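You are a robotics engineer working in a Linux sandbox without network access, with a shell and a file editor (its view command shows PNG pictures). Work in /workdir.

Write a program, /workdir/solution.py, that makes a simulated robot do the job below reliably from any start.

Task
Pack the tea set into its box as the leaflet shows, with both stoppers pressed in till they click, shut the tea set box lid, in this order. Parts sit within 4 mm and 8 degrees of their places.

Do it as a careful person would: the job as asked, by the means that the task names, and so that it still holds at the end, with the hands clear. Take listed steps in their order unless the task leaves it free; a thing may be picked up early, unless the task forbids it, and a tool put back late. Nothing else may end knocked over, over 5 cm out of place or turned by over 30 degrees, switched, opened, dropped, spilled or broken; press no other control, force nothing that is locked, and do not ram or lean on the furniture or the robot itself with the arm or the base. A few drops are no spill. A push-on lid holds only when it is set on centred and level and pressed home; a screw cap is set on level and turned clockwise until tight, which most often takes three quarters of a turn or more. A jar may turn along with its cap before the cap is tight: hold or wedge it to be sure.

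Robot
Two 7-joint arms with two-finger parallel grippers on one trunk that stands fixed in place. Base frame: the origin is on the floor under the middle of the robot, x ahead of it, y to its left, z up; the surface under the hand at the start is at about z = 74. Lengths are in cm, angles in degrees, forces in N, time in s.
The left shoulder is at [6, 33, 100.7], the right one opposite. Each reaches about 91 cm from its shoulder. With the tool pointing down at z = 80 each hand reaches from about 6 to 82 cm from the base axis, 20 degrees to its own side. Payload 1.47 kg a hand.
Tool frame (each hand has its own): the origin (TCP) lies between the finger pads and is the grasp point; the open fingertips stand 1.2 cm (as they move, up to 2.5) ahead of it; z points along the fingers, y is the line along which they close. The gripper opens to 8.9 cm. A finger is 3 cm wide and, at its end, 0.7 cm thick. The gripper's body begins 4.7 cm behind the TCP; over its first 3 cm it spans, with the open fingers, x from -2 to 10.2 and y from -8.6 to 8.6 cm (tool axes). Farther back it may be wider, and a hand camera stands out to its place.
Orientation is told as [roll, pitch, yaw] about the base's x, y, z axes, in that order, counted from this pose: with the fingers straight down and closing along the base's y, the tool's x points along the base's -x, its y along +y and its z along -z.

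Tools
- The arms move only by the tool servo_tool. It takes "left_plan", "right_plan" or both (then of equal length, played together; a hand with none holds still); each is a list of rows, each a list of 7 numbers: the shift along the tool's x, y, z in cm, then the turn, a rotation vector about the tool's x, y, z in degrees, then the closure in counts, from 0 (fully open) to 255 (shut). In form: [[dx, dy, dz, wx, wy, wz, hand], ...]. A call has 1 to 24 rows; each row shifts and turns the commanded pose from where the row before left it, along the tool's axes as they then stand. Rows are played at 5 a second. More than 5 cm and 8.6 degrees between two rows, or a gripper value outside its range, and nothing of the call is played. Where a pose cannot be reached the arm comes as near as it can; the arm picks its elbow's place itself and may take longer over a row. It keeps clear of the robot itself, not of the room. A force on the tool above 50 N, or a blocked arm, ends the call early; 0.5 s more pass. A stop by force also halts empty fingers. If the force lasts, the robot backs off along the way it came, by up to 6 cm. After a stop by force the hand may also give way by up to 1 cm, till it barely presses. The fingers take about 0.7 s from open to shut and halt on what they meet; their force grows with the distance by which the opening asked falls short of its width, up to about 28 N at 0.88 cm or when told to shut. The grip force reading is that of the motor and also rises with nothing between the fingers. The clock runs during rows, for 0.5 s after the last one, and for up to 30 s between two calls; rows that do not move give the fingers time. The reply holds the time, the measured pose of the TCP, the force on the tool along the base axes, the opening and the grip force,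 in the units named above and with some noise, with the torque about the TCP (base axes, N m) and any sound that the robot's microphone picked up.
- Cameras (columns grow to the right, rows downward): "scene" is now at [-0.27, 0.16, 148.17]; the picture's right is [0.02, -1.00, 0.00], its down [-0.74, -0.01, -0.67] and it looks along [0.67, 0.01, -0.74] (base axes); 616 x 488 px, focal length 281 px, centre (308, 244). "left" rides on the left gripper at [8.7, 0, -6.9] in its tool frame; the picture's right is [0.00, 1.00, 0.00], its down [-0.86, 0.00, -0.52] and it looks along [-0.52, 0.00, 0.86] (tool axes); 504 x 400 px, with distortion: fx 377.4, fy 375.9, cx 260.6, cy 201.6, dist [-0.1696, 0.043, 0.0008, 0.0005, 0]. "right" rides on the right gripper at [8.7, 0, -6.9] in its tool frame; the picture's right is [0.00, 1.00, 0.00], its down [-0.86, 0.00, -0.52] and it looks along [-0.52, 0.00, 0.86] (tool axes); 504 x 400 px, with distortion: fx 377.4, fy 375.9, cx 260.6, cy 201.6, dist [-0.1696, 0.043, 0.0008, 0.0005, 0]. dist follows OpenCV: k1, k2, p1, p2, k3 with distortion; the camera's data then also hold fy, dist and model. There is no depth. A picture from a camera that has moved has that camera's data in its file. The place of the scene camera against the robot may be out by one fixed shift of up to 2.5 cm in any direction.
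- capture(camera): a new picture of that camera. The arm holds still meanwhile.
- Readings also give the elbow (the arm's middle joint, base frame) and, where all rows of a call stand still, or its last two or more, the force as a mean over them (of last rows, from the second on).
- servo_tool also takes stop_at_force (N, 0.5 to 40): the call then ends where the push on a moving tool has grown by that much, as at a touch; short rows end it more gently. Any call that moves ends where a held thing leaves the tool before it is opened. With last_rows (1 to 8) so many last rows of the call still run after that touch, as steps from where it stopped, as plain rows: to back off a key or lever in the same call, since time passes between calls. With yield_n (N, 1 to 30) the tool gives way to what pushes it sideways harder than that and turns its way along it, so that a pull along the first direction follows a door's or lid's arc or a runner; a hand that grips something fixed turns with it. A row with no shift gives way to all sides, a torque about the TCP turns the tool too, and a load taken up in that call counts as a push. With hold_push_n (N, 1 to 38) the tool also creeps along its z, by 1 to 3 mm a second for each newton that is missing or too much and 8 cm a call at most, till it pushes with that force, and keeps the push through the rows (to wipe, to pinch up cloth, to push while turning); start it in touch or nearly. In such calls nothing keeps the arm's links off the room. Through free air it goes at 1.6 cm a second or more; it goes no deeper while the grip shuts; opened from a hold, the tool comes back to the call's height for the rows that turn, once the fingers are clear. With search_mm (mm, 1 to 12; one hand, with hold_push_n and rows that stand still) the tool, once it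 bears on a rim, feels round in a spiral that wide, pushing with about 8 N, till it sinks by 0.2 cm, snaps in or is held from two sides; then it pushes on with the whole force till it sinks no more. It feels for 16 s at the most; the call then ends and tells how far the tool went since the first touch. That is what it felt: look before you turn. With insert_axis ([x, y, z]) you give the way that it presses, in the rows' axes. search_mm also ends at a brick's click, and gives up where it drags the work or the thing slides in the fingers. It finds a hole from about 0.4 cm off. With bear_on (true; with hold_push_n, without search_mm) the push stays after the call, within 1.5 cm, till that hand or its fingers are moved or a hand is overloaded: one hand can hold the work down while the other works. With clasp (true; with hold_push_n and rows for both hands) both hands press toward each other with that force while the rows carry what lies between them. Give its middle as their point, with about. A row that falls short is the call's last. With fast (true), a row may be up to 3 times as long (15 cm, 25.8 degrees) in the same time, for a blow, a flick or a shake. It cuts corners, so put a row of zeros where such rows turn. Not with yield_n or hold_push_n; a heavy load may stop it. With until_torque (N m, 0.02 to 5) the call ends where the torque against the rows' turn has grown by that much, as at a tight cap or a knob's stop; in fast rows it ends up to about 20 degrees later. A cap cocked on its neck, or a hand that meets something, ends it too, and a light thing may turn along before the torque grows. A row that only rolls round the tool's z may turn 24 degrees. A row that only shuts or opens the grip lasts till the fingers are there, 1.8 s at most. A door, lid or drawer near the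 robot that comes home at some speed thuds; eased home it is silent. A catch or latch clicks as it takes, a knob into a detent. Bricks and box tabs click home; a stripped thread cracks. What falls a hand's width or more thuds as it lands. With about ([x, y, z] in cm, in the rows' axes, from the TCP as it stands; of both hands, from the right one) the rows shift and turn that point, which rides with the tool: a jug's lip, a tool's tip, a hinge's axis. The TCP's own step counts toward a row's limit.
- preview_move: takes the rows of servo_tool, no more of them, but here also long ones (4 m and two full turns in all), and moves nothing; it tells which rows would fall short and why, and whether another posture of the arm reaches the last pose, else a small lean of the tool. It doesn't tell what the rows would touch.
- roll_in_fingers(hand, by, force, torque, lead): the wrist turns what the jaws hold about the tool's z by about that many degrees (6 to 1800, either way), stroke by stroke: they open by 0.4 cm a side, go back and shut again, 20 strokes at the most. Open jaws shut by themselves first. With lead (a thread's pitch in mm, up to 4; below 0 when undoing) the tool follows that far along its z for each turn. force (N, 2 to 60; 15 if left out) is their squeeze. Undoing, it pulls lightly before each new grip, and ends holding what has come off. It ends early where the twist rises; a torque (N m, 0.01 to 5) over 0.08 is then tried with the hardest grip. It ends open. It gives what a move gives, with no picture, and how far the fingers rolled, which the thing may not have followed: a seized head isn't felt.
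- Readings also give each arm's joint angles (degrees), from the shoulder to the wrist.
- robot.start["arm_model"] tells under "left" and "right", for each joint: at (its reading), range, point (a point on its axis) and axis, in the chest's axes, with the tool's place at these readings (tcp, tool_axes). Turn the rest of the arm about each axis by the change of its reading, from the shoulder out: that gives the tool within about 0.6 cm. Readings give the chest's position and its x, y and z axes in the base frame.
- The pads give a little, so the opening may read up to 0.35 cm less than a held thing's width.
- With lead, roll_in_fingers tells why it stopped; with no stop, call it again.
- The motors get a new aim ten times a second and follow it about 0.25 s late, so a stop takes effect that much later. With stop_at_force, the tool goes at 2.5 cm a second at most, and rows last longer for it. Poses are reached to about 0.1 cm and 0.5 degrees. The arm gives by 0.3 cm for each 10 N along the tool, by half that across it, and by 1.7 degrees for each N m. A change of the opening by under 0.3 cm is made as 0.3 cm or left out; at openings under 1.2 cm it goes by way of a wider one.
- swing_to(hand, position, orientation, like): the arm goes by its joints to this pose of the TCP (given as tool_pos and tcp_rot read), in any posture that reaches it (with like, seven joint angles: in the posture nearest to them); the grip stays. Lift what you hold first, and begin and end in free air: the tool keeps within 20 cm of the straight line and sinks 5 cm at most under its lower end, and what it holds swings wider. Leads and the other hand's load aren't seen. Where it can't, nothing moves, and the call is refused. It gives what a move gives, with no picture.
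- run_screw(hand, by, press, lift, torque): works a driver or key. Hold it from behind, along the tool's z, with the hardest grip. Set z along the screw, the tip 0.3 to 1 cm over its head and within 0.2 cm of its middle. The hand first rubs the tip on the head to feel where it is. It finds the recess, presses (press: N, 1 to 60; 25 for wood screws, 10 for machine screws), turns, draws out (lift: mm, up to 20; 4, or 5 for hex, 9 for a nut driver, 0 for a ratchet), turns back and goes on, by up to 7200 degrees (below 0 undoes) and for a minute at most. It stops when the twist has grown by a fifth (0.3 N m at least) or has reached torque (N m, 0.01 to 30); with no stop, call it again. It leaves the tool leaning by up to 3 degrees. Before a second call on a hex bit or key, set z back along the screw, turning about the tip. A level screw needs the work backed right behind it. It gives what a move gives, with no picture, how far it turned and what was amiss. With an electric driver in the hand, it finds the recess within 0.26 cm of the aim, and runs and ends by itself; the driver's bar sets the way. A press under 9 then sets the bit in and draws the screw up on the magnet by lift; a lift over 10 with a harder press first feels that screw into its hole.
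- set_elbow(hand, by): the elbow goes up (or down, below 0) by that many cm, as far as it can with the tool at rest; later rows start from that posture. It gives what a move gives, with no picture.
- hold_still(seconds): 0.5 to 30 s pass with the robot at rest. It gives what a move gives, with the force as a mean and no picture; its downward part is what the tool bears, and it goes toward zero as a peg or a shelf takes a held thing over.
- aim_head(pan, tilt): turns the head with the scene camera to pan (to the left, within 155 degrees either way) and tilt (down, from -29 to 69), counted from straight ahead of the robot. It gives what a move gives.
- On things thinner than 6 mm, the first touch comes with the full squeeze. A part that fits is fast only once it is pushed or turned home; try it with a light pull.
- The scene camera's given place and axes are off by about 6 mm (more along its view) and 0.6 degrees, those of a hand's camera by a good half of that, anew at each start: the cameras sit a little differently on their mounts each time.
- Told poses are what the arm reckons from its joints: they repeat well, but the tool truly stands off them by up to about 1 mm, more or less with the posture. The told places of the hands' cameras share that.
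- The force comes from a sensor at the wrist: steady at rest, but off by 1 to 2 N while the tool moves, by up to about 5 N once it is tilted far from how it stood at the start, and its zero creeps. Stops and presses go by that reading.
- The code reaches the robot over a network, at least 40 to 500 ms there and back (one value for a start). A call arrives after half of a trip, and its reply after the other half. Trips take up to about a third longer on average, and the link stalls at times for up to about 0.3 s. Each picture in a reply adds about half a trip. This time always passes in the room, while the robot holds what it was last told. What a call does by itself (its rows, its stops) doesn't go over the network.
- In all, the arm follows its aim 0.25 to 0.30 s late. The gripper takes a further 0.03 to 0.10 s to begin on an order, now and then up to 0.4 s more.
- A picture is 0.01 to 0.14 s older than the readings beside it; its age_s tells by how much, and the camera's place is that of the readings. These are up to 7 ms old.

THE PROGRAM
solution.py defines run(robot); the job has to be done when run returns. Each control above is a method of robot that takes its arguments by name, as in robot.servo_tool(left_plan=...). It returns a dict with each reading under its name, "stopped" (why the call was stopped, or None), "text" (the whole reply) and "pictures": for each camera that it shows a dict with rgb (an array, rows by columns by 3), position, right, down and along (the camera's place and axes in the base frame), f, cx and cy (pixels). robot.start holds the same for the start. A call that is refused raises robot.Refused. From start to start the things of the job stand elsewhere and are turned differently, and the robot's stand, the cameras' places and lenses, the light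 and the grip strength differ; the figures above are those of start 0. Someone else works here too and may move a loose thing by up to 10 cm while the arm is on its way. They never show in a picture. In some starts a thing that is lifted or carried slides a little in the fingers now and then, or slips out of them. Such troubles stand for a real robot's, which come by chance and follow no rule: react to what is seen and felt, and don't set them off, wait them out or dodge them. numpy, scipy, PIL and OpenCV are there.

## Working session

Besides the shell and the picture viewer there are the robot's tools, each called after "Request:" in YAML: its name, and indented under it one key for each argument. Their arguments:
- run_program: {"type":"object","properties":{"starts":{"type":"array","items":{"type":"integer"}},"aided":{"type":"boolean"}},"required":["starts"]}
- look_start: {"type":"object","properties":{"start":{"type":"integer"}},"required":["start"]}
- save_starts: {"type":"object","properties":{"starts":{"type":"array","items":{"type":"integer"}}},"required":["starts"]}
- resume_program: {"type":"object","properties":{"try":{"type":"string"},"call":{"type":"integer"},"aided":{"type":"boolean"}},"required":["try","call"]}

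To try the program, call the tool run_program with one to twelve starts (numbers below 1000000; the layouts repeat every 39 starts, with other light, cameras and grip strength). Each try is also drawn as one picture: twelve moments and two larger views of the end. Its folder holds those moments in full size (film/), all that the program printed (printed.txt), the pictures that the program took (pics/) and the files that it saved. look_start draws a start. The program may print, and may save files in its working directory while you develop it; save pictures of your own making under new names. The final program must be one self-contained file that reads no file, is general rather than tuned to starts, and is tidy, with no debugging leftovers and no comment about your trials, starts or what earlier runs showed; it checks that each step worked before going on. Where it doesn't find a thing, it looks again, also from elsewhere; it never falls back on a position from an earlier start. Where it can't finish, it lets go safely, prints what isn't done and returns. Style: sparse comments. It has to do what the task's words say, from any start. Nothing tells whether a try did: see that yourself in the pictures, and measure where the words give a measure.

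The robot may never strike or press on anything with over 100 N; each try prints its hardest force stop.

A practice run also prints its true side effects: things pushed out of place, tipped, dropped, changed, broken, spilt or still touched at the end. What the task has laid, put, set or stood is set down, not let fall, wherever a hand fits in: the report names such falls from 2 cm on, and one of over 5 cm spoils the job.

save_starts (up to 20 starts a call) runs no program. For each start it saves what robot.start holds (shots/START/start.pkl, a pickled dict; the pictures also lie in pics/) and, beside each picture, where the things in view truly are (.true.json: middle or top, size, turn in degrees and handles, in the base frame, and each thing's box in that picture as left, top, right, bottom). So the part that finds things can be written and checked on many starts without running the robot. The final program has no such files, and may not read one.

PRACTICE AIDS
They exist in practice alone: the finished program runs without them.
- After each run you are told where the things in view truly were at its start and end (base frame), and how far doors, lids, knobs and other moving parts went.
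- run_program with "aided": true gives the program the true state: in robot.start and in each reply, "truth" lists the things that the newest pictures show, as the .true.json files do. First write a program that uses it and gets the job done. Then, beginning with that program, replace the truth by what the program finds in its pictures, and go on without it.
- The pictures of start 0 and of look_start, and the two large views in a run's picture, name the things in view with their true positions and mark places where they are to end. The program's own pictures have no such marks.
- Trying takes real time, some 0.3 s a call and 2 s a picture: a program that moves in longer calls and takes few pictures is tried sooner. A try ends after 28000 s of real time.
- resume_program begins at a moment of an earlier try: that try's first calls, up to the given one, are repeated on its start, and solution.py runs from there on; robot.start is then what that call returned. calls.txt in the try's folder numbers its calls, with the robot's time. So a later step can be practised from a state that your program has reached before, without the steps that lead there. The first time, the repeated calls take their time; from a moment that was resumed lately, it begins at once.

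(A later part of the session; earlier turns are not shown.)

```bash
cd /workdir/dev; sh tr.sh 047_start10 85 106 220; echo; sh tr.sh 047_start5 95 112 200; echo;  sh tr.sh 047_start5 186 212 200
```

```text
85 168 l release>let_go>line 5 [58.02 21.91 84.07] [0.1 11.8 -121.2] F [0. -0.3 -0.2] o 6.63 0.1 
86 PIC 28 left sits_well>look>look
 settle box agree 0.97 d [0.02 0.03 0.] rot [0. 0. 0.09]
 measure black caddy agree 0.67 d [-0.1 0.13 -0.03] rot [0.99 1.12 0.]
 ## sits_well ('black caddy', True, ([-0.1 , 0.13, -0.03, 0.99, 1.12, -0.]), ('true', [0.03, 0.05, 0.03], 'yaw', 0, 'tilt', 0, 'box', [-0.04, 0.13]))
87 171 l park>go>swing 0 [27.97 48.01 112.03] [0.1 10.1 -170.1] F [-0.1 -0.4 -0.4] o 6.63 0.0 
88 172 r travel>go>grip 1 [28.01 -47.96 112.] [0.1 9.8 170.1] F [-0.2 0. -0.4] o 6.4 0.0 
89 176 r travel>go>swing 0 [64.09 -16.8 84.7] [-0.2 -12.1 58.1] F [-0.2 0. -0.3] o 6.4 0.1 
90 PIC 29 right reach_for>look>look
 judge [('pitcher', 0.88, 1.0, [-0.14, -0.34]), ('pot', 0.34, 1.0, [0.51, -0.51])]
 ## reach_for ('pitcher', ([64.17, -16.81, 74.]), 19, 'right', ([63.92, -17.1 , 80.7 , -131.04, -12.]), ([57.59, 2.24, 81.47, 119.36, -12.]), (0.0), ('true', [-0.0, -0.09, -0.03], 'yaw', 4, 'tilt', 0, 'box', [-0.04, 0.13
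91 178 r take>align>line 4 [63.91 -17.09 83.74] [0.2 -11.9 48.8] F [-0.4 0.2 -0.5] o 6.4 0.0 
92 180 r pack>take>line 8 [63.89 -17.07 80.74] [0.2 -11.9 48.8] F [-0.3 0.2 -0.5] o 6.4 0.0 
93 182 r pack>take>grip 1 [63.89 -17.08 80.78] [0.2 -11.9 48.8] F [-0.5 0. 0.4] o 5.2 21.5 
94 183 r pack>take>line 5 [63.94 -17.08 84.78] [0.1 -11.9 48.8] F [-0.1 -0.2 -1.3] o 5.2 22.0 
95 188 r carry>go>swing 0 [44.05 -20.97 86.62] [0.2 -12. -143.3] F [0.1 -0.1 -0.3] o 5.2 22.2 
96 191 r carry>go>swing 0 [57.27 2.77 88.41] [-0.1 -12.2 -60.5] F [0.2 -0.2 -0.7] o 5.15 20.9 
97 193 r carry>go>swing 0 [57.6 2.26 85.56] [-0.1 -12.2 -60.5] F [-0.1 -0.1 -0.6] o 5.15 20.8 
98 PIC 30 right sight_load>look>look
 sight_load pitcher agree 0.63 d [0.14 -0.03 -0.02] rot [0.11 -1.17 -0.]
 <genexpr> pitcher agree 0.78 d [0.1 -0.02 -0.05] rot [-0.18 -1.1 1.32]
 <genexpr> pitcher agree 0.78 d [-0.02 0. -0.03] rot [-0.18 -0.09 0.56]
 settle box agree 1.00 d [-0.25 0.03 -0.] rot [0. 0. -0.53]
99 194 r put>align>line 2 [57.62 2.37 84.76] [0.2 -12.9 -62.4] F [-0.1 -0.3 -0.5] o 5.15 20.9 
100 197 r put>feel_down>line 13 [57.62 2.43 81.85] [0.2 -12.9 -62.3] F [-0.1 0. -0.4] o 5.15 20.8 
 ## feel_down (None, (0.05))
101 199 r put>press_home>line 3 [57.64 2.42 81.71] [0.2 -12.9 -62.3] F [-0.1 -0.1 0.3] o 5.15 20.6 STOP row 3 (right hand): the force on the tool changed by as much as was asked; the 
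102 200 r release>let_go>grip 1 [57.64 2.42 81.71] [0.2 -12.9 -62.3] F [-0.1 0. 0.3] o 6.4 0.1 
103 202 r release>let_go>line 5 [57.61 2.41 85.7] [0.2 -12.9 -62.3] F [-0.3 -0.2 -0.1] o 6.4 0.1 
104 PIC 31 right sits_well>look>look
 settle box agree 0.99 d [-0.03 0.03 0.02] rot [0. 0. 0.03]
 measure pitcher agree 0.74 d [0.01 0.04 0.06] rot [-0.61 0.11 -0.]
 ## sits_well ('pitcher', True, ([0.04, 0.03, 0.05, -0.62, -0.27, 1.45]), ('true', [-0.12, 0.12, -0.01], 'yaw', 6, 'tilt', 0, 'box', [-0.11, -0.15]))
105 203 r park>go>swing 0 [55.84 -0.58 86.71] [0. -8.7 -72.2] F [0.3 -0.1 0.1] o 6.4 0.1 
106 207 r park>go>swing 0 [28.04 -47.98 112.03] [0. 10. 170.1] F [0. 0.1 -0.4] o 6.4 0.1 

95 173 l travel>go>swing 0 [53.57 27.25 107.29] [0. 6. 151.5] F [0.5 0. 0.2] o 6.64 0.0 
96 175 l travel>go>swing 0 [69.56 1.83 86.66] [0.1 -0.2 89.7] F [0.3 -0.1 -0.1] o 6.64 0.0 
97 176 l travel>go>grip 1 [69.55 1.86 86.72] [0.1 -0.2 89.7] F [0.4 0.2 0.1] o 8.88 0.1 
98 PIC 26 left close_up>look>look
 settle box agree 0.98 d [0. -0. -0.] rot [0. 0. 0.]
 settle box agree 0.98 d [-0.18 0.13 0.1] rot [0. 0. -0.55]
 measure pitcher agree 0.79 d [0.01 0.03 0.12] rot [-0.08 -0.11 0.]
 ## sits_well ('pitcher', True, ([0.06, 0.03, 0.12, -0.15, -0.3 , -0.48]), ('true', [0.01, 0.1, -0.04], 'yaw', 0, 'tilt', 0, 'box', [-0.12, -0.14]))
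99 178 l travel>go>grip 1 [69.54 1.76 86.73] [0.1 -0.2 89.7] F [0.5 0.3 0.1] o 8.4 0.1 
100 180 l travel>go>swing 0 [54.46 6.7 102.49] [-0.2 0.9 102.3] F [0.6 0.3 0.5] o 8.4 0.0 
101 183 l travel>go>swing 0 [77. 39.86 97.07] [0.2 12. -157.9] F [0.1 0.3 0.4] o 8.4 0.1 
102 184 l travel>go>swing 0 [79.89 41.05 82.47] [0. 11.9 -158.] F [0.7 0.1 0.2] o 8.4 0.0 
103 PIC 27 left reach_for>look>look
 judge [('pot', 0.83, 1.0, [0.1, 0.02])]
 ## reach_for ('pot', ([79.51, 40.9 , 74.]), -128, 'left', ([80. , 41.1 , 78.37, 22.16, 12.]), ([70.19, 12.7 , 79.19, 58.15, 12.]), (0.6), ('true', [0.18, -0.08, 0.02], 'yaw', 2, 'tilt', 0, 'box', [-0
104 185 l take>align>line 3 [79.98 41.05 81.4] [0.1 12. -158.] F [0.1 0.1 0.4] o 8.4 0.0 
105 187 l pack>take>line 8 [79.98 41.11 78.42] [0.1 12. -158.] F [0.1 0.3 0.2] o 8.4 0.0 
106 188 l pack>take>grip 1 [79.99 41.1 78.45] [0.2 12. -157.7] F [0.5 -0.4 0.5] o 7.2 26.5 
107 190 l pack>take>line 5 [80.02 41.18 82.36] [0.1 11.9 -157.7] F [0.3 0.1 -0.7] o 7.2 26.6 
108 192 l carry>go>swing 0 [74.77 41.17 84.62] [0.2 11.9 -142.3] F [0.4 -0.5 2.6] o 6.19 0.0 stopped (left hand): the held thing left the tool; the commanded pose is now the measured 
!! Setback: the left hand did not arrive: stopped (left hand): the held thing left the tool; the commanded pose is now the measured one
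109 194 l recover>seek>line 6 [74.87 41.07 89.42] [0.1 11.7 -142.6] F [0.4 0.1 0.4] o 6.19 0.0 
110 200 l travel>go>swing 24 [72.07 38.5 96.2] [-0.7 29.1 -137.3] F [0.1 0.2 0.3] o 6.19 0.0 
111 201 l travel>go>swing 4 [71.63 38.03 96.79] [-0.2 30.7 -136.8] F [0.5 0.2 0.2] o 6.19 0.1 
112 202 l travel>go>grip 1 [71.74 38.06 96.81] [-0.2 30.8 -136.8] F [0.3 0.3 0.4] o 8.88 0.0 

186 304 r put>press_home>line 2 [69.19 3.03 82.58] [-0.1 12.2 178.1] F [0. 0.4 -0.3] o 5.77 22.3 STOP row 2 (right hand): the force on the tool changed by as much as was asked; the 
187 305 r release>let_go>grip 1 [69.19 3.04 82.59] [-0.1 12.2 178.1] F [0. 0.4 0.1] o 7.08 0.1 
188 306 r release>let_go>line 5 [69.16 3. 86.61] [-0.1 12.2 178.1] F [-0.1 0.3 0.2] o 7.08 0.1 
189 PIC 43 right sits_well>look>look
 settle box agree 0.96 d [0. -0.03 0.] rot [0. 0. 0.03]
 measure strainer agree 0.88 d [0.05 -0.03 0.04] rot [-1.79 -0.52 -0.]
 ## sits_well ('strainer', True, ([0.05, -0.03, 0.04, -1.79, -0.52, -0.]), ('true', [0.06, 0.05, 0.04], 'yaw', 0, 'tilt', 0, 'box', [0.03, 0.01]))
190 309 r park>go>swing 0 [57.65 -15.73 98.99] [-0.1 4.9 -170.4] F [0.1 0.3 0.1] o 7.08 0.0 
191 312 r park>go>swing 0 [27.99 -47.98 112.03] [-0.1 9.8 170.] F [0.1 0.6 0.] o 7.08 0.1 
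192 313 l travel>go>grip 1 [28. 47.98 112.] [-0.1 9.9 -170.] F [0.4 0.2 0.4] o 2.32 0.2 
193 316 l travel>go>swing 0 [43.93 35.93 82.08] [0.2 -0.1 -131.4] F [0.6 0. 0.8] o 2.32 0.1 
194 PIC 44 left reach_for>look>look
 judge []
 ## note missing | extra 
!! Setback: the pot lid is not where it was seen
195 318 l travel>go>swing 0 [44.89 30.01 82.12] [0. 0.1 -125.3] F [0.5 0.5 0.5] o 2.32 0.1 
196 PIC 45 left reach_for>look>look
 judge []
 ## note missing | extra 
!! Setback: the pot lid is not where it was seen
197 320 l travel>go>swing 0 [45.56 26.46 82.09] [-0.1 0. -120.2] F [0.9 -0.1 0.5] o 2.32 0.1 
198 PIC 46 left reach_for>look>look
 judge [('pot lid', 0.95, 1.0, [0.03, -0.03])]
 ## reach_for ('pot lid', ([45.59, 26.46, 74.]), 100, 'left', ([45.59, 26.46, 78.09, 55.32, 0.]), ([69.74, 12.15, 82.69, -136.34, 0.]), (0.0), ('true', [-0.03, 0.2, 0.03], 'yaw', 1, 'tilt', 0, 'box', 
199 322 l take>align>line 3 [45.58 26.47 81.14] [0. 0. -124.7] F [0.3 0.1 1.1] o 2.32 0.1 
200 324 l pack>take>line 8 [45.52 26.47 78.1] [0. -0.1 -124.7] F [0.6 0.2 0.1] o 2.32 0.0 
201 325 l pack>take>grip 1 [45.52 26.47 78.13] [0. -0.1 -124.7] F [0.6 0. 1.] o 1.29 27.6 
202 327 l pack>take>line 5 [45.57 26.46 82.15] [0. 0. -124.7] F [0.7 -0.1 0.4] o 1.29 28.5 
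203 331 l carry>go>swing 0 [69.75 12.09 86.69] [0.1 0. 43.8] F [0.8 0.2 -0.3] o 1.29 28.1 
204 PIC 47 left sight_load>look>look
 sight_load pot lid agree 1.00 d [-0.15 -0.04 0.22] rot [-0.04 1.12 -0.]
 <genexpr> pot lid agree 0.50 d [-0.07 0.02 0.02] rot [0.01 -0. 0.58]
 <genexpr> pot lid agree 1.00 d [-0. -0.01 0.] rot [-0. 0.12 -0.11]
 settle box agree 0.97 d [-0.2 0.09 0.06] rot [0. 0. -0.47]
205 332 l put>align>line 4 [69.96 12.21 84.06] [0. 0.8 43.3] F [0.2 0.1 0.3] o 1.29 28.3 
206 334 l put>feel_down>line 7 [69.99 12.19 82.79] [0. 0.8 43.3] F [0.6 0. 0.1] o 1.29 28.2 
 ## feel_down (None, (0.02))
207 335 l put>press_home>line 2 [70.02 12.18 82.78] [-0.1 0.7 43.3] F [0.2 0.3 0.6] o 1.29 28.0 STOP row 2 (left hand): the force on the tool changed by as much as was asked; the c
208 336 l release>let_go>grip 1 [70.03 12.18 82.77] [-0.1 0.7 43.3] F [0.6 -0.1 0.4] o 2.32 0.1 
209 338 l release>let_go>line 5 [70.05 12.18 86.81] [-0.1 0.7 43.3] F [1. 0.2 0.4] o 2.32 0.1 
210 PIC 48 left sits_well>look>look
 settle box agree 0.99 d [0.02 -0.01 0.01] rot [0. 0. -0.03]
 measure pot lid agree 0.84 d [0.03 0.12 0.09] rot [2.43 0.49 0.]
 ## sits_well ('pot lid', True, ([0.04, 0.14, 0.11, 3. , 0.11, 11.22]), ('true', [-0.1, 0.3, -0.04], 'yaw', 1, 'tilt', 0, 'box', [-0.05, -0.17]))
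211 341 l park>go>swing 0 [27.94 47.99 112.04] [-0.1 10.2 -170.] F [0.7 -0.1 0.8] o 2.32 0.1 
212 342 r travel>go>grip 1 [28.01 -47.97 112.01] [-0.1 9.8 170.] F [0.4 0.2 -0.1] o 4.28 0.1 
```

```bash
cd /workdir; sed -n 1,420p src/g_job.py
```

```text
# ---------------------------------------------------------------- the job

RESETTINGS = 4      # how often a part that does not sit well is taken up again
YIELDING = 0.03     # cm by which the hand gives way to the lid for each N


class Packer:
    def __init__(self, robot):
        self.robot, self.world = robot, World()
        self.arms = [Arm(robot, side) for side in SIDES]
        self.planner = Planner(self.world, self.arms)
        self.head_error, self.tries, self.resettings = np.zeros(3), Counter(), Counter()
        self.origins = {}       # for each arm, the part that it took last and how
        self.lowering = []      # the moves that have lowered the lid
        self.leading = None     # the move of the hand that took the lid last
        self.recent = []        # the views since a part was last taken
        self.examined = []      # (kind, place) where a fallen part was looked for
        self.fell = {}          # where a part of each kind has last left the hand by itself

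    def free_arms(self):
        return [arm for arm in self.arms if arm not in self.planner.holds]

    # Moving and looking

    def go(self, arm, goal, opening=None):
        opening = arm.opening if opening is None else opening
        arm.grip(min(opening, arm.opening))
        for posture in self.planner.route(arm, goal):
            stopped = arm.swing(posture)
            if stopped or norm(arm.pose[:3, 3] - posture[1][:3, 3]) > 1.5:
                raise Mishap(f'the {arm.side} hand did not arrive: {stopped}')
        arm.grip(opening)

    def park(self, arm):
        if arm not in self.planner.holds and norm(arm.state[:3] - arm.home[:3]) > 3:
            self.go(arm, arm.home)

    def travel(self, arm, goal, opening=None):
        for other in set(self.arms) - {arm}:
            self.park(other)
        self.go(arm, goal, opening)

    def look(self, arm):
        view = arm.look()
        view.solids = self.world.solids()
        for holder, balls in self.planner.holds.items():
            if holder is not arm:
                view.cover_balls(balls[:, :3], balls[:, 3] - 1.5)
        self.recent = self.recent[-40:] + [view]
        return view

    def viewpoints(self, arm, targets, distance):
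        """Free states, at random, from which the hand's camera looks at the targets."""
        random = self.planner.random
        states = np.c_[np.zeros((len(targets), 3)), random.uniform(-180, 180, len(targets)),
                       random.choice([0, 15, 31, 31, 45, 60, 75], len(targets))]
        camera = tool_frame(states) @ CAMERA
        states = arm.chain.unwound(shifted(states, targets - distance * camera[:, :3, 2] - camera[:, :3, 3]))
        states = states[(states[:, 2] > TABLE + 11) & (np.abs(states[:, 3] - arm.chain.azimuth(states)) < 150)]
        return states[self.planner.room(arm, states, OPEN, least=3) > 3] if len(states) else states

    def imagine(self, arm, state):
        return arm.wide_view.but(pose=tool_frame(state) @ CAMERA, solids=self.world.solids())

    def look_from_head(self):
        picture = self.robot.capture(camera='scene')['pictures']['scene']
        scene = View(picture, np.median(View(picture).tone[..., :2], (0, 1)))
        scene.pose = frame(self.head_error) @ scene.told
        return scene

    def spot_box(self):
        """Find the open box with the head's camera, which is turned if it has to be."""
        for aim in (None, (0, 45), (25, 45), (-25, 45), (0, 30)):
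            if aim:
                self.robot.aim_head(pan=aim[0], tilt=aim[1])
            scene = self.look_from_head()
            box, _, match = find_box(scene)
            if match > 0.75:
                return scene, box
        raise Mishap('the open box was not found')

    def prepare(self):
        for arm in self.arms[::-1]:
            arm.swing(arm.posture_at(arm.home))
            arm.wide_view = arm.look()
        scene, box = self.spot_box()
        self.world.box = box
        self.world.furnish(scene)
        views = []
        for arm in self.arms:
            views += self.calibrate(arm)
            self.head_error = self.world.box[:3, 3] - box[:3, 3]
            scene.pose = frame(self.head_error) @ scene.told
            self.world.furnish(scene)
        for view in views:
            view.solids = self.world.solids()
            self.world.note(view)

    def calibrate(self, arm):
        """Look at the box from several sides, to find both it and how the camera sits on the hand."""
        world, views, boxes, headings = self.world, [], [], []
        for distance in (36, 21, 33, 21, 30, 36):
            targets = apply(world.box, self.planner.random.uniform((-9, -8, FOAM), (9, 3, FOAM), (400, 3)))
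            edges = apply(world.box, BOX_EDGES[::8, 0])

            def merit(state):
                new = min((abs(wrap(state[3] - other)) for other in headings), default=0)
                return np.sqrt(self.imagine(arm, state).shows(edges).mean()) * (60 + new) - 0.3 * abs(state[4] - 20)

            state = max(self.viewpoints(arm, targets, distance), key=merit, default=None)
            if state is None:
                continue
            self.travel(arm, state, OPEN)
            view = self.look(arm)
            view.solids = view.solids[1:]
            box, agree = find_pockets(view, world.box, 1.2 if views else 4.5)
            if agree > 0.4:
                world.box = box
                views.append(view)
                boxes.append(box)
                headings.append(state[3])
            if len(views) == 4:
                break
        if len(views) < 2:
            raise Mishap(f'the {arm.side} camera could not make out the box')
        arm.eye, world.box = fit_mount(views, boxes)
        around = apply(world.box, outline(rectangle(-23, 23, -16, 11, 0), 1, True)[:, 0])
        for view in views:
            view.solids = world.solids()
        tints = np.vstack([view.sample(view.project(around[view.shows(around)]))[:, :2] for view in views])
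        cast = np.median(np.r_[tints[norm(tints) < 0.22], [(0, 0)]], 0)
        arm.balance = arm.balance + cast
        for view in views:
            view.tone[..., :2] -= cast
        return views

    def survey(self, enough, passes=1):
        """Look over the table till enough() holds or nothing is left to see."""
        world = self.world
        for _ in range(20):
            doubtful = [part.at for part in world.loose() if not part.sure and world.missing()[part.kind]]
            wanted = np.vstack([world.cells[(world.seen < passes) & world.on_table(world.cells, 2)][::3], *doubtful * 60])
            if enough() or not len(wanted):
                break
            options = []
            for arm in self.free_arms():
                targets = self.planner.random.choice(wanted, 450)
                for state in self.viewpoints(arm, targets, 35 if passes == 1 else 27)[:90]:
                    effort = 150 + norm((state - arm.state) * [1, 1, 1, 0.2, 0.4]) + 0.7 * abs(state[4] - 31)
                    gain = world.in_view(self.imagine(arm, state), wanted).sum()
                    options.append((gain / effort, arm, state))
            merit, arm, state = max(options, key=lambda option: option[0], default=(0, None, None))
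            if merit == 0:
                break
            self.travel(arm, state, OPEN)
            world.note(self.look(arm))
        return enough()

    def close_up(self, point, distance=22, besides=()):
        """A picture of a place from near by: from above, or from another side than these views."""
        def effort(arm, state):
            along = (tool_frame(state) @ CAMERA)[:3, 2]
            askew = max((100 * along @ view.pose[:3, 2] for view in besides), default=0.5 * abs(state[4] - 31))
            return norm((state - arm.state) * [1, 1, 1, 0.2, 0.4]) + 4 * askew

        for farther in (0, 5, 10, 17):
            options = [(arm, state) for arm in self.free_arms()
                       for state in self.viewpoints(arm, np.tile(point, (300, 1)), distance + farther)
                       if self.world.in_view(self.imagine(arm, state), point[None])[0]]
            if options:
                arm, state = min(options, key=lambda option: effort(*option))
                self.travel(arm, state, OPEN)
                return self.look(arm)
        raise Mishap('no hand can get a close look')

    def refit_box(self, view, load=None):
        world, covered = self.world, view.covered.copy()
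        for part in world.parts + [load] * bool(load):
            view.paint(apply(part.pose, part.kind.hull), covered, grow=3)
        view = view.but(covered=covered, solids=view.solids[1:])
        if view.shows(apply(world.box, BOX_EDGES[:, 0])).sum() > 30:
            box, agree = follow_box(view, world.box)
            if agree > 0.5:
                world.set_box(box)
                world.checked = False
            elif agree < 0.35 and not world.checked:
                world.in_doubt = True
                raise Mishap('the box is not where it was')

    def check_box(self):
        """See from the head where the box stands and at which angle its lid rests."""
        world = self.world
        for arm in self.arms:
            self.park(arm)
        box, world.angle, match = find_box(self.look_from_head(), world.box, world.rest)
        if match > 0.8 and norm(twist(inverse(world.box) @ box) * [1, 1, 0, 0, 0, 0.3]) > 1:
            world.set_box(box)
        world.in_doubt, world.checked = False, True

    # Taking and putting

    def reach_for(self, part, target):
        """Bring a hand over the part and look at it from there. Gives the way to move it."""
        for looks in range(5):
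            way = self.planner.way(part, target, self.free_arms())
            if way is None:
                raise Mishap(f'no grip for the {part.kind.name}')
            hover = shifted(way.take, UP * HOVER)
            if looks and norm((way.arm.state - hover) * [1, 1, 1, 0.06, 0.06]) < 1.5:
                break
            self.travel(way.arm, hover, part.gape)
            if looks < 4:
                self.inspect(self.look(way.arm), part)
            if looks == 0 and not part.turn_seen:
                self.inspect(self.close_up(part.at + UP * part.kind.height, 17), part)
        return way

    def inspect(self, view, part):
        kind = part.kind
        if not self.world.on_table(part.at):
            self.measure([view], part, 0.02)
            return
        sightings = judge(view, [(other, part.pose) for other in KINDS if other.colour == kind.colour])
        if sightings:
            part.weight = 0
            self.world.update(part, view, sightings)
        if not any(one.kind is kind and one.score > 0.35 for one in sightings):
            self.world.forget(part, 14)
            self.world.note(view)
        if part.kind is not kind or part not in self.world.parts:
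            raise Mishap(f'the {kind.name} is not where it was seen')

    def take(self, part, way):
        arm, kind, world = way.arm, part.kind, self.world
        arm.align(shifted(way.take, UP * 3))
        if arm.line(way.take, 0.5, stop_at_force=6) and arm.state[2] > way.take[2] + 0.3:
            self.give_way(arm, way.take, f'the fingers met something at the {kind.name}')
        arm.grip(part.width - SQUEEZE)
        width = float(arm.read('opening'))
        if not part.width - 0.6 < width < part.width + 0.5:
            if world.on_table(part.at):
                world.mirages += [(kind, part.at)] * (width < arm.opening + 0.2)
                world.forget(part, 14)
            arm.grip(part.gape)
            self.give_way(arm, way.take, f'the fingers missed the {kind.name}')
        tool = arm.pose
        across = (part.at - tool[:3, 3]) @ tool[:3, 1] * tool[:3, 1]
        turn = wrap(arm.state[3] - yaw_of(part.pose), 180) if kind is SCOOP else 0
        arm.load = Part(kind, inverse(tool) @ frame(-across) @ part.pose @ frame(turn=turn))
        world.parts.remove(part)
        self.origins[arm], self.recent = (part, way), []
        if stopped := arm.line(shifted(way.take, UP * HOVER), 1.0):
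            raise Mishap(f'lifting the {kind.name} was stopped: {stopped}')

    def give_way(self, arm, state, reason):
        self.planner.setbacks.append((arm, state))
        arm.line(shifted(arm.state, UP * (state[2] + HOVER - arm.state[2])))
        raise Mishap(reason)

    def sight_load(self, arm, jolted):
        """Measure how the held part sits in the fingers. Gives the picture and the part's pose."""
        view, tool, load = self.look(arm), arm.pose, arm.load
        kind, width = load.kind, float(arm.read('opening'))
        if not arm.holds_load():
            raise Mishap(f'the {kind.name} slipped out of the fingers')
        tip = tip_ahead(width)
        fingers = [cuboid(tool, (-1.55, 1.55), y, (tip - 5, tip + 0.05))
                   for y in ((width / 2, width / 2 + 1.3), (-width / 2 - 1.3, -width / 2))]
        close, pose = [view.but(covered=0 * view.covered, solids=fingers)], tool @ load.pose
        pads, turn = frame(apply(pose, UP * kind.contact), arm.state[3]), bool(kind.period)
        rough = fit_part(close, kind, pose, (0.5, 0.1, 0.5, 1, 5, 0), (1.0, 0.5, 0.2), False, pads)[0]
        firm, slid = (fit_part(close, kind, start, (0.08, 0.05, 0.05, 0.3, 1 + 2 * jolted, 2 * turn), (0.25, 0.15, 0.1), True, pads)
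                      for start in (pose, rough))
        pose, agree = slid if slid[1] > firm[1] + 0.15 else firm
        if agree > 0.4:
            load.pose = inverse(tool) @ pose
        return view, Part(kind, tool @ load.pose)

    def aim(self, arm, target, heading):
        """The state at which the held part stands upright at the target."""
        held, period = arm.load.pose, arm.load.kind.period
        state = np.array([0, 0, 0, heading, upright_tilt(held)])
        if period:
            state[3] += wrap(yaw_of(target) - yaw_of(tool_frame(state) @ held), period)
        return shifted(state, target[:3, 3] - (tool_frame(state) @ held)[:3, 3])

    def put(self, way, seat):
        """Lower the held part into its seat, feeling past any rim that it meets."""
        arm, world, kind = way.arm, self.world, seat.kind
        arm.sounds, nudge = '', np.zeros(3)
        for attempt in range(5):
            self.refit_box(*self.sight_load(arm, attempt > 0))
            target = world.seat_pose(seat)
            if seat.host:
                host = next(part for part in world.parts if part.kind is seat.host)
                target[:2, 3] = apply(host.pose, seat.at)[:2]
            goal = shifted(self.aim(arm, target, way.put[3]), nudge)
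            goal[2] = max(goal[2], way.put[2] + way.short - (0.1 if way.short else 1))
            depth = 1.0 if seat.host else FOAM - seat.at[2]
            if stopped := arm.align(shifted(goal, UP * (depth + 0.5 - way.short))):
                raise Mishap(f'lowering the {kind.name} was stopped: {stopped}')
            margin = 0.45 if kind in STOPPERS or way.short else 0.2
            away = self.feel_down(arm, shifted(goal, UP * margin), apply(target, UP * depth))
            if away is not None:
                nudge += 0.16 * away
            elif self.press_home(arm, goal):
                part = Part(kind, target, seat=seat)
                self.release(arm, part)
                return part
            arm.line(shifted(goal, UP * HOVER), 1.0)
        self.give_way(arm, goal, f'the {kind.name} does not go into its place')

    def feel_down(self, arm, goal, mouth):
        """Go down to the goal. If the load bears on a rim on the way, gives the way off that rim."""
        free = arm.wrench(mouth)
        for _ in range(3):
            if arm.line(goal, 0.25, stop_at_force=3.5):
                arm.line(shifted(arm.state, -0.25 * UP))
            force, torque = arm.wrench(mouth) - free
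            if arm.state[2] < goal[2] + 0.2 and force[2] < 1 + 0.7 * norm(force[:2]):
                return None
            if norm(force) > 1.2:
                break
        away = force * [1, 1, 0] + np.cross(torque, UP) / arm.load.kind.extent
        return away / max(norm(away), 0.3)

    def press_home(self, arm, goal):
        if arm.load.kind not in STOPPERS:
            arm.line(goal, 0.25, stop_at_force=2)
            return True
        for force in (13, 19, 25):
            if 'snap' not in arm.sounds:
                arm.line(shifted(goal, -UP * force / 8), 0.15, stop_at_force=force)
        return 'snap' in arm.sounds

    def release(self, arm, part):
        self.world.parts.append(part)
        arm.let_go()

    def measure(self, views, part, rise):
        """Fit a part that is in the box. Gives the share of its edges that agree."""
        kind, world, boxes = part.kind, self.world, []
        for view in views:
            self.refit_box(view)
            boxes.append(world.box)
        foam = cuboid(world.box, (-HALF_X, HALF_X), (-HALF_Y, HALF_Y), (0, FOAM))
        views = [view.but(pose=world.box @ inverse(box) @ view.pose, solids=view.solids + [foam])
                 for view, box in zip(views, boxes)]
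        spread = (0.3, 0.3, rise, 2, 2 * len(views), 4 * (kind is SCOOP))
        part.pose, agree = fit_part(views, kind, part.pose, spread, (0.5, 0.25, 0.12))
        for view in views if len(kind.marks) else ():
            turned, clarity = turn_of(view, kind, part.pose)
            if clarity * view.scale(part.at) > max(part.turn_weight, 1.8):
                part.pose, part.turn_weight = turned, clarity * view.scale(part.at)
        return agree

    def sits_well(self, arm, part):
        """Whether a packed part is as the leaflet shows. In any doubt, a look from another side decides."""
        kind, views = part.kind, [self.look(arm)]

        def well():
            part.pose, part.turn_weight = self.world.seat_pose(part.seat), 0
            agree = self.measure(views, part, 0.12 * len(views))
            off = inverse(self.world.seat_pose(part.seat)) @ part.pose
            return (agree > 0.4 and norm(off[:3, 3]) < 0.38 and lean_of(off) < (1.5 if kind is SCOOP else 5)
                    and abs(wrap(yaw_of(off), kind.period or 1)) < (12 if kind is POT_LID else 5.5))

        if well() and part.turn_seen and kind is not SCOOP:
            return True
        with suppress(Mishap):
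            views.append(self.close_up(part.at + UP * kind.belly, 19, views))
        return well()

    def carry(self, way):
        try:
            self.go(way.arm, shifted(way.put, UP * HOVER))
        except Mishap:
            if way.arm.holds_load():
                self.planner.setbacks.append((way.arm, way.put))
            raise

    def pack(self, part, seat):
        way = self.reach_for(part, self.world.seat_pose(seat))
        self.take(part, way)
        self.carry(way)
        part = self.put(way, seat)
        if not self.sits_well(way.arm, part) and part.kind not in STOPPERS:
            part.seat, part.trust = None, 1.0
            raise Mishap(f'the {part.kind.name} does not sit well')

    def stage(self, part, seat):
        """Move the part to a place on the table from which it can be packed."""
        if way := self.planner.righting(part, self.free_arms()):
            self.travel(way.arm, shifted(way.take, UP * HOVER), part.gape)
        elif (target := self.planner.staging(part, self.free_arms(), seat)) is not None:
            way = self.reach_for(part, target)
        else:
            return self.tow(part)
        self.take(part, way)
        self.carry(way)
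        self.set_down(way.arm, part, way.put)
        return True

    def make_room(self, wanted):
        """Move away a part that stands close by."""
        near = [part for part in self.world.loose() if part is not wanted and part.sure and self.seat_for(part)
                and norm(part.at - wanted.at) < wanted.kind.extent + 9]
        return any(self.stage(part, self.seat_for(part)) for part in sorted(near, key=lambda part: norm(part.at - wanted.at)))

    def tow(self, part):
        """Pull and turn a scoop that cannot be gripped as it lies."""
        planner, world, arms = self.planner, self.world, self.free_arms()
        if not planner.towing(part, arms):
            return False
        world.note(self.close_up(part.at))
        for _ in range(4):
            part = next(iter(world.loose(SCOOP)), None)
            if not (plan := part and planner.taking_cost(part, arms) == np.inf and planner.towing(part, arms)):
```

```bash
cd /workdir; sed -n 420,730p src/g_job.py
```

```text
            if not (plan := part and planner.taking_cost(part, arms) == np.inf and planner.towing(part, arms)):
                break
            arm, states = plan
            self.travel(arm, states[0], 0)
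            on_top = arm.line(states[1], 0.4, stop_at_force=2)
            lift = arm.state[2] - states[1, 2] - 0.35 if on_top else 0
            if arm.follow(tool_frame(shifted(states[1:], UP * lift)), stop_at_force=12):
                planner.setbacks.append((arm, states[1]))
            arm.line(shifted(arm.state, UP * 3))
            world.forget(part, 14)
            world.note(self.close_up(part.at))
        return True

    def set_down(self, arm, part, goal):
        arm.line(shifted(goal, UP * 1.5), 1.0)
        arm.line(goal, 0.25, stop_at_force=3)
        pose = arm.pose @ arm.load.pose
        if part.toppled:
            arm.let_go()
            return self.seek(arm, replace(part, pose=pose))
        part.pose = frame([*pose[:2, 3], TABLE], yaw_of(pose) if part.kind.period else 0)
        part.weight = part.turn_weight = 0
        part.trust = 1.0
        self.release(arm, part)
        self.world.note(self.look(arm))

    # The lid

    def sight_lid(self, arm):
        world, view = self.world, self.look(arm)
        self.refit_box(view)
        if self.planner.holds:
            world.angle = follow_lid(view, world.box, world.angle, 10)
        elif world.angle:
            angle = follow_lid(view, world.box, world.angle, 28)
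            world.angle = world.rest = angle if angle < LID_OPEN - 6 else LID_OPEN

    def take_lid(self, move):
        arm, world, handle, move.shy = move.arm, self.world, move.handle, 0
        self.travel(arm, backed_off(move.state(world.box, world.angle), HOVER), handle.gape)
        self.sight_lid(arm)
        if self.planner.holds and abs(world.angle - move.angles[0]) > 2:
            self.lead_lid(self.leading, move.angles[0])
            self.sight_lid(arm)
        state = move.state(world.box, world.angle)
        arm.align(backed_off(state, 2.5))
        move.idle = arm.read('wrist_force')
        if arm.line(state, 0.5, stop_at_force=3):
            move.shy = min(norm((arm.state - state)[:3]) + 0.2, 0.7)
            arm.line(move.state(world.box, world.angle), 0.5, stop_at_force=3)
        if norm((arm.state - state)[:3]) < 0.9:
            arm.grip(max(handle.width - 0.6, 0.1))
        self.check_lid(move, 'the fingers missed the lid')
        self.planner.holds[arm], self.leading = arm.balls(arm.posture), move

    def check_lid(self, move, reason, failed=False):
        if failed or abs(move.arm.read('opening') - move.handle.width) > 0.2:
            self.planner.setbacks.append((move.arm, move.arm.state))
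            self.let_lid_go(move.arm)
            self.world.in_doubt = not self.planner.holds
            raise Mishap(reason)

    def let_lid_go(self, arm):
        arm.grip(min(arm.opening + 2.2, OPEN))
        self.planner.holds.pop(arm, None)
        self.lowering = self.lowering if self.planner.holds else []
        arm.line(backed_off(arm.state, HOVER), 1.0)

    def lead_lid(self, move, end):
        """Turn the held lid to this angle. The box is light, so the hand yields to any pull in the lid's plane."""
        world, arm = self.world, move.arm

        def axes(angle):
            return lid_frame(world.box, angle)[:3, :3]

        give = (arm.state - move.state(world.box, world.angle))[:3] @ axes(world.angle)
        angles = np.linspace(world.angle, end, 2 + int(abs(end - world.angle) / 4))[1:]
        for stretch in np.array_split(angles, (len(angles) + 1) // 2):
            stopped = arm.follow(tool_frame([shifted(move.state(world.box, a), axes(a) @ give) for a in stretch]))
            world.angle = stretch[-1]
            self.check_lid(move, 'the lid got away from the hand', stopped)
            pull = (arm.read('wrist_force') - move.idle) @ axes(world.angle)
            give += np.clip(YIELDING * pull, -0.3, 0.3) * [1, 1, 0]
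        self.planner.holds[arm] = arm.balls(arm.posture)

    def swing_lid(self, move):
        """Take the lid through the move; the hand keeps hold of it unless it ends open or shut."""
        world, arm, end = self.world, move.arm, move.angles[-1]
        for other in set(self.arms) - {arm}:
            if other in self.planner.holds:
                self.let_lid_go(other)
            self.park(other)
        self.lead_lid(move, np.clip(end, 4, LID_OPEN - 2))
        if end == 0:
            aside = (arm.state - move.state(world.box, world.angle))[:3] * [1, 1, 0]
            arm.follow(tool_frame([shifted(move.state(world.box, a), aside) for a in np.linspace(3.6, -0.8, 16)]), stop_at_force=7)
            self.check_lid(move, 'something keeps the lid from shutting', arm.state[2] > move.state(world.box, 2.8)[2])
        world.angle = end
        if end in (0, LID_OPEN):
            self.let_lid_go(arm)
        if end == LID_OPEN:
            self.sight_lid(arm)

    def lower_lid(self, moves):
        for move in moves:
            self.take_lid(move)
            self.lowering.append(move)
            self.swing_lid(move)

    def raise_lid(self):
        """Play backward the moves that have lowered the lid."""
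        while self.lowering:
            move = self.lowering[-1].reversed()
            if move.arm not in self.planner.holds:
                self.take_lid(move)
            self.swing_lid(move)
            self.lowering = self.lowering[:-1]

    def seat_for(self, part):
        return next((seat for seat in self.world.empty_seats() if seat.kind is part.kind), None)

    def blocked(self, wanted):
        """This part, and those that the open lid keeps from being taken or would rest on."""
        planner, world = self.planner, self.world
        with planner.supposing(LID_OPEN, {}):
            return [part for part in world.loose() if part is wanted or (part.sure and self.seat_for(part) and (
                world.under_lid(part) or planner.taking_cost(part, self.arms) == np.inf))]

    def fetch_blocked(self, wanted=None):
        """While one hand holds the lid down, the other brings out what stands behind it."""
        tried = []
        for _ in range(len(self.blocked(wanted)) + 3):
            if parts := [part for part in self.blocked(wanted) if part not in tried]:
                tried.append(min(parts, key=lambda part: self.planner.taking_cost(part, self.free_arms())))
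                self.attempt(self.stage, tried[-1], self.seat_for(tried[-1]))
                self.survey(lambda: not self.world.missing(), 0)

    def clear_behind_lid(self, wanted):
        planner, blocked, options = self.planner, self.blocked(wanted), []
        for moves, angle, holds in planner.lowerings():
            with planner.supposing(angle, holds):
                arms = self.free_arms()
                if (planner.staging(wanted, arms, self.seat_for(wanted)) is not None
                        or planner.towing(wanted, arms) or planner.righting(wanted, arms)):
                    effort = sum(min(planner.taking_cost(part, arms), 5) for part in blocked)
                    options.append((effort + sum(move.cost + 2 for move in moves), moves))
        if options:
            self.lower_lid(min(options, key=lambda option: option[0])[1])
            self.fetch_blocked(wanted)
            self.raise_lid()
        return bool(options)

    def bring_lid_to(self, angle):
        self.raise_lid()
        if self.world.in_doubt:
            self.check_box()
        if bool(self.world.angle) != bool(angle):
            moves = self.planner.lid_moves(self.arms, 0)
            if not moves:
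                raise Mishap('no grip on the lid')
            if angle:
                self.lowering = moves
                self.raise_lid()
            else:
                self.lower_lid(moves)
            self.check_box()
            if bool(self.world.angle) != bool(angle):
                raise Mishap('the lid did not stay where it was led')

    # The whole

    def find(self, kind):
        """Loose parts of this kind; looks for them if none is known."""
        world = self.world

        def known():
            return any(part.sure for part in world.loose(kind))

        if not any(self.survey(known, passes) for passes in range(3)):
            lowest = {tuple(holds): moves for moves, _, holds in list(self.planner.lowerings())[::-1]}
            for moves in sorted(lowest.values(), key=len):
                if not known() and world.hidden_by_lid():
                    self.lower_lid(moves)
                    self.survey(known, 2)
                    self.fetch_blocked()
                    self.raise_lid()
        if not known() and not self.examine(kind, self.fell.get(kind, world.box[:3, 3])):
            world.seen[:] = 0
            self.survey(known)
        return [part for part in world.loose(kind) if part.sure] or world.loose(kind)

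    def fill(self, seat):
        parts = self.find(seat.kind)
        if not parts:
            self.tries[seat] += 2
            raise Mishap(f'no {seat.kind.name} was found')
        if inside := [part for part in parts if norm(part.at - self.world.seat_pose(seat)[:3, 3]) < 0.8 and not part.toppled]:
            self.resettings[seat] += 1
            if self.resettings[seat] > RESETTINGS:
                inside[0].seat = seat
                return
        parts = inside or [part for part in parts if not self.world.on_table(part.at)] or parts
        ways = {part: way for part in parts if (way := self.planner.way(part, self.world.seat_pose(seat), self.arms))}
        if ways:
            self.pack(min(ways, key=lambda part: ways[part].cost), seat)
        elif not any(self.stage(part, seat) or self.clear_behind_lid(part) or self.make_room(part) for part in parts):
            self.survey(lambda: False)
            raise Mishap(f'the {seat.kind.name} cannot be reached')

    def recover(self, arm):
        """Empty the hand: set its part back where it was taken, or look for one that has slipped out."""
        if arm.load is None:
            return
        part, way = self.origins[arm]
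        if arm.holds_load():
            with suppress(Mishap):
                self.go(arm, shifted(way.take, UP * HOVER))
                return self.set_down(arm, part, way.take)
        if arm.holds_load():
            arm.line(shifted(arm.state, UP * (way.take[2] - arm.state[2])), 0.5, stop_at_force=3)
            return self.release(arm, replace(part, pose=arm.pose @ arm.load.pose))
        lost, arm.load = replace(part, pose=arm.pose @ arm.load.pose), None
        self.seek(arm, lost)

    def seek(self, arm, lost):
        """See where and how a part has come to rest that was last known in this hand."""
        world, self.fell[lost.kind], self.recent, self.examined = self.world, lost.at, [], []
        world.forget(lost, 20)
        arm.line(shifted(arm.state, UP * 5))
        self.close_up(np.array([*lost.at[:2], TABLE + FOAM]), 30)
        self.examine(lost.kind, lost.at)

    def examine(self, kind, near):
        """Look from several sides at what could be a fallen part. Gives whether it was found."""
        world = self.world
        points = np.reshape(world.strays(self.recent, kind), (-1, 3))
        for _ in range(4):
            for other, tried in self.examined:
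                points = points[(norm(points - tried) > 3) | (other is not kind)]
            if not len(points):
                break
            sightings = (norm(points[:, None] - points) < 2.5).sum(1)
            point, views = points[(norm(points - near) / 12 - np.log(sightings)).argmin()], []
            self.examined.append((kind, point))
            with suppress(Mishap):
                for _ in range(3):
                    views.append(self.close_up(point + 2 * UP, 21, views))
            pose, match = any_way_up(views, kind, point, world.on_table(point)) if views else (None, 0)
            if match > 0.33:
                for place in (world.seat_pose(seat)[:3, 3] for seat in world.empty_seats() if seat.kind is kind):
                    if lean_of(pose) < 12 and norm((place - pose[:3, 3])[:2]) < 0.7:
                        pose = frame(place, yaw_of(pose))
                part = Part(kind, pose, {kind: 1e3}, 1.0)
                world.parts = [other for other in world.parts if other.seat or not within(other.at, [part])] + [part]
                world.note(views[0])
                return True
        return False

    def attempt(self, step, *arguments):
        """Whether the step went through. If not, the hands are emptied."""
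        try:
            step(*arguments)
        except Exception as mishap:
            print(f'Setback: {mishap}')
            for arm in self.arms:
                with suppress(Exception):
                    self.recover(arm)
            return False
        return True

    def work(self):
        world, tries = self.world, self.tries
        if not any(self.attempt(self.prepare) for _ in range(2)):
            return
        self.attempt(self.survey, lambda: not world.missing())
        for limit in (7, 12):
            while seat := next((seat for seat in world.empty_seats() if tries[seat] < limit and world.ready_for(seat)), None):
                tries[seat] += 1
                if self.attempt(self.bring_lid_to, LID_OPEN):
                    self.attempt(self.fill, seat)
        for _ in range(0 if world.empty_seats() else 5):
            self.attempt(self.bring_lid_to, 0)

    def finish(self):
        """Let go of everything, take the hands away and tell what is not done."""
        for arm in self.arms:
            self.attempt(self.recover, arm)
        self.attempt(self.raise_lid)
        for arm in self.arms:
            if arm in self.planner.holds:
                self.attempt(self.let_lid_go, arm)
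            self.attempt(self.park, arm)
        undone = [f'the {seat.kind.name} is not packed' for seat in self.world.empty_seats()]
        undone += [f'the {seat.kind.name} may not sit right' for seat, count in self.resettings.items() if count > RESETTINGS]
        undone += ['the lid is not shut'] * bool(self.world.angle or self.world.in_doubt)
        print('Not done: ' + '; '.join(undone) if undone else 'The tea set is packed and the lid is shut.')


def run(robot):
    packer = Packer(robot)
    try:
        packer.work()
    finally:
        packer.finish()
```

```bash
cd /workdir; sed -n 1,135p src/a_models.py
```

```text
"""Pack the tea set into its box as the leaflet shows, then shut the lid.

Units are cm, degrees and N. A tool state is (x, y, z, heading, tilt): the TCP, the compass
direction of the hand's camera side, and how far the fingers swing up toward that side.
"""
import copy
import itertools
from collections import Counter
from contextlib import contextmanager, suppress
from dataclasses import dataclass, field, replace

import cv2
import numpy as np
from scipy import ndimage
from scipy.optimize import minimize
from scipy.sparse.csgraph import dijkstra
from scipy.spatial.transform import Rotation

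TABLE, TABLE_DEPTH = 74.0, 70.0
UP = np.array([0.0, 0.0, 1.0])
DOWN = np.diag([-1.0, 1.0, -1.0])
SIDES = {'left': 1, 'right': -1}
OPEN, HOVER = 8.88, 4.0
SQUEEZE, LEEWAY = 1.0, 1.2      # by how much the fingers shut past a part's width, and open beyond it


class Mishap(Exception):
    """A step did not work out."""


# ---------------------------------------------------------------- geometry

def sin(a):
    return np.sin(np.radians(a))


def cos(a):
    return np.cos(np.radians(a))


def wrap(a, period=360):
    return (a + period / 2) % period - period / 2


def bearing(v):
    return np.degrees(np.arctan2(v[..., 1], v[..., 0]))


def norm(v):
    return np.linalg.norm(v, axis=-1)


def grid(*axes):
    return np.stack(np.meshgrid(*axes, indexing='ij'), -1).reshape(-1, len(axes)).astype(float)


def frame(position=(0, 0, 0), turn=(0, 0, 0)):
    """4x4 transform from a position and a rotation vector, or a turn about z."""
    T = np.eye(4)
    T[:3, 3] = position
    T[:3, :3] = cv2.Rodrigues(np.radians(UP * turn if np.isscalar(turn) else np.array(turn, float)))[0]
    return T


def apply(T, points):
    return np.asarray(points, float) @ np.swapaxes(T[..., :3, :3], -1, -2) + (
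        T[:3, 3] if T.ndim == 2 else T[:, None, :3, 3])


def inverse(T):
    return np.linalg.inv(T)


def twist(T):
    return np.r_[T[:3, 3], Rotation.from_matrix(T[:3, :3]).as_rotvec(degrees=True)]


def yaw_of(T):
    return float(bearing(T[:2, 0]))


def lean_of(T):
    return float(np.degrees(np.arccos(np.clip(T[2, 2], -1, 1))))


def tool_frame(state):
    state = np.asarray(state, float)
    ch, sh, ct, st = cos(state[..., 3]), sin(state[..., 3]), cos(state[..., 4]), sin(state[..., 4])
    T = np.zeros(state.shape[:-1] + (4, 4))
    T[..., :3, 0] = np.stack([ch * ct, sh * ct, st], -1)
    T[..., :3, 1] = np.stack([sh, -ch, 0 * sh], -1)
    T[..., :3, 2] = np.stack([ch * st, sh * st, -ct], -1)
    T[..., :3, 3] = state[..., :3]
    T[..., 3, 3] = 1
    return T


def shifted(state, by):
    out = np.array(state, float)
    out[..., :3] += by
    return out


def backed_off(state, distance):
    return shifted(state, -distance * tool_frame(state)[..., :3, 2])


def between(a, b, step, turn):
    """States after a up to b, no farther apart than step and turn."""
    d = np.subtract(b, a)
    n = int(np.ceil(max(norm(d[:3]) / step, norm(d[3:]) / turn, 1e-6)))
    return a + np.arange(1, n + 1)[:, None] / n * d


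def circle(r, z, n=32, centre=(0, 0)):
    a = np.arange(n) * 360 / n
    return np.c_[centre[0] + r * cos(a), centre[1] + r * sin(a), np.full(n, z)]


def outline(corners, step=None, closed=True):
    """Edge samples (point, tangent) along a polygon whose inside lies to its left."""
    corners = np.array(corners, float)
    if step is None:
        tangent = np.roll(corners, -1, 0) - np.roll(corners, 1, 0) if closed else np.gradient(corners, axis=0)
        return np.stack([corners, tangent / norm(tangent)[:, None]], 1)
    ends = zip(corners, np.roll(corners, -1, 0) if closed else corners[1:])
    return np.array([(a + (b - a) * (i + 0.5) / n, (b - a) / norm(b - a)) for a, b in ends
                     for n in [int(np.ceil(norm(b - a) / step))] for i in range(n)])


def rectangle(x0, x1, y0, y1, z):
    return np.array([(x0, y0, z), (x1, y0, z), (x1, y1, z), (x0, y1, z)], float)


def cuboid(T, x, y, z):
```

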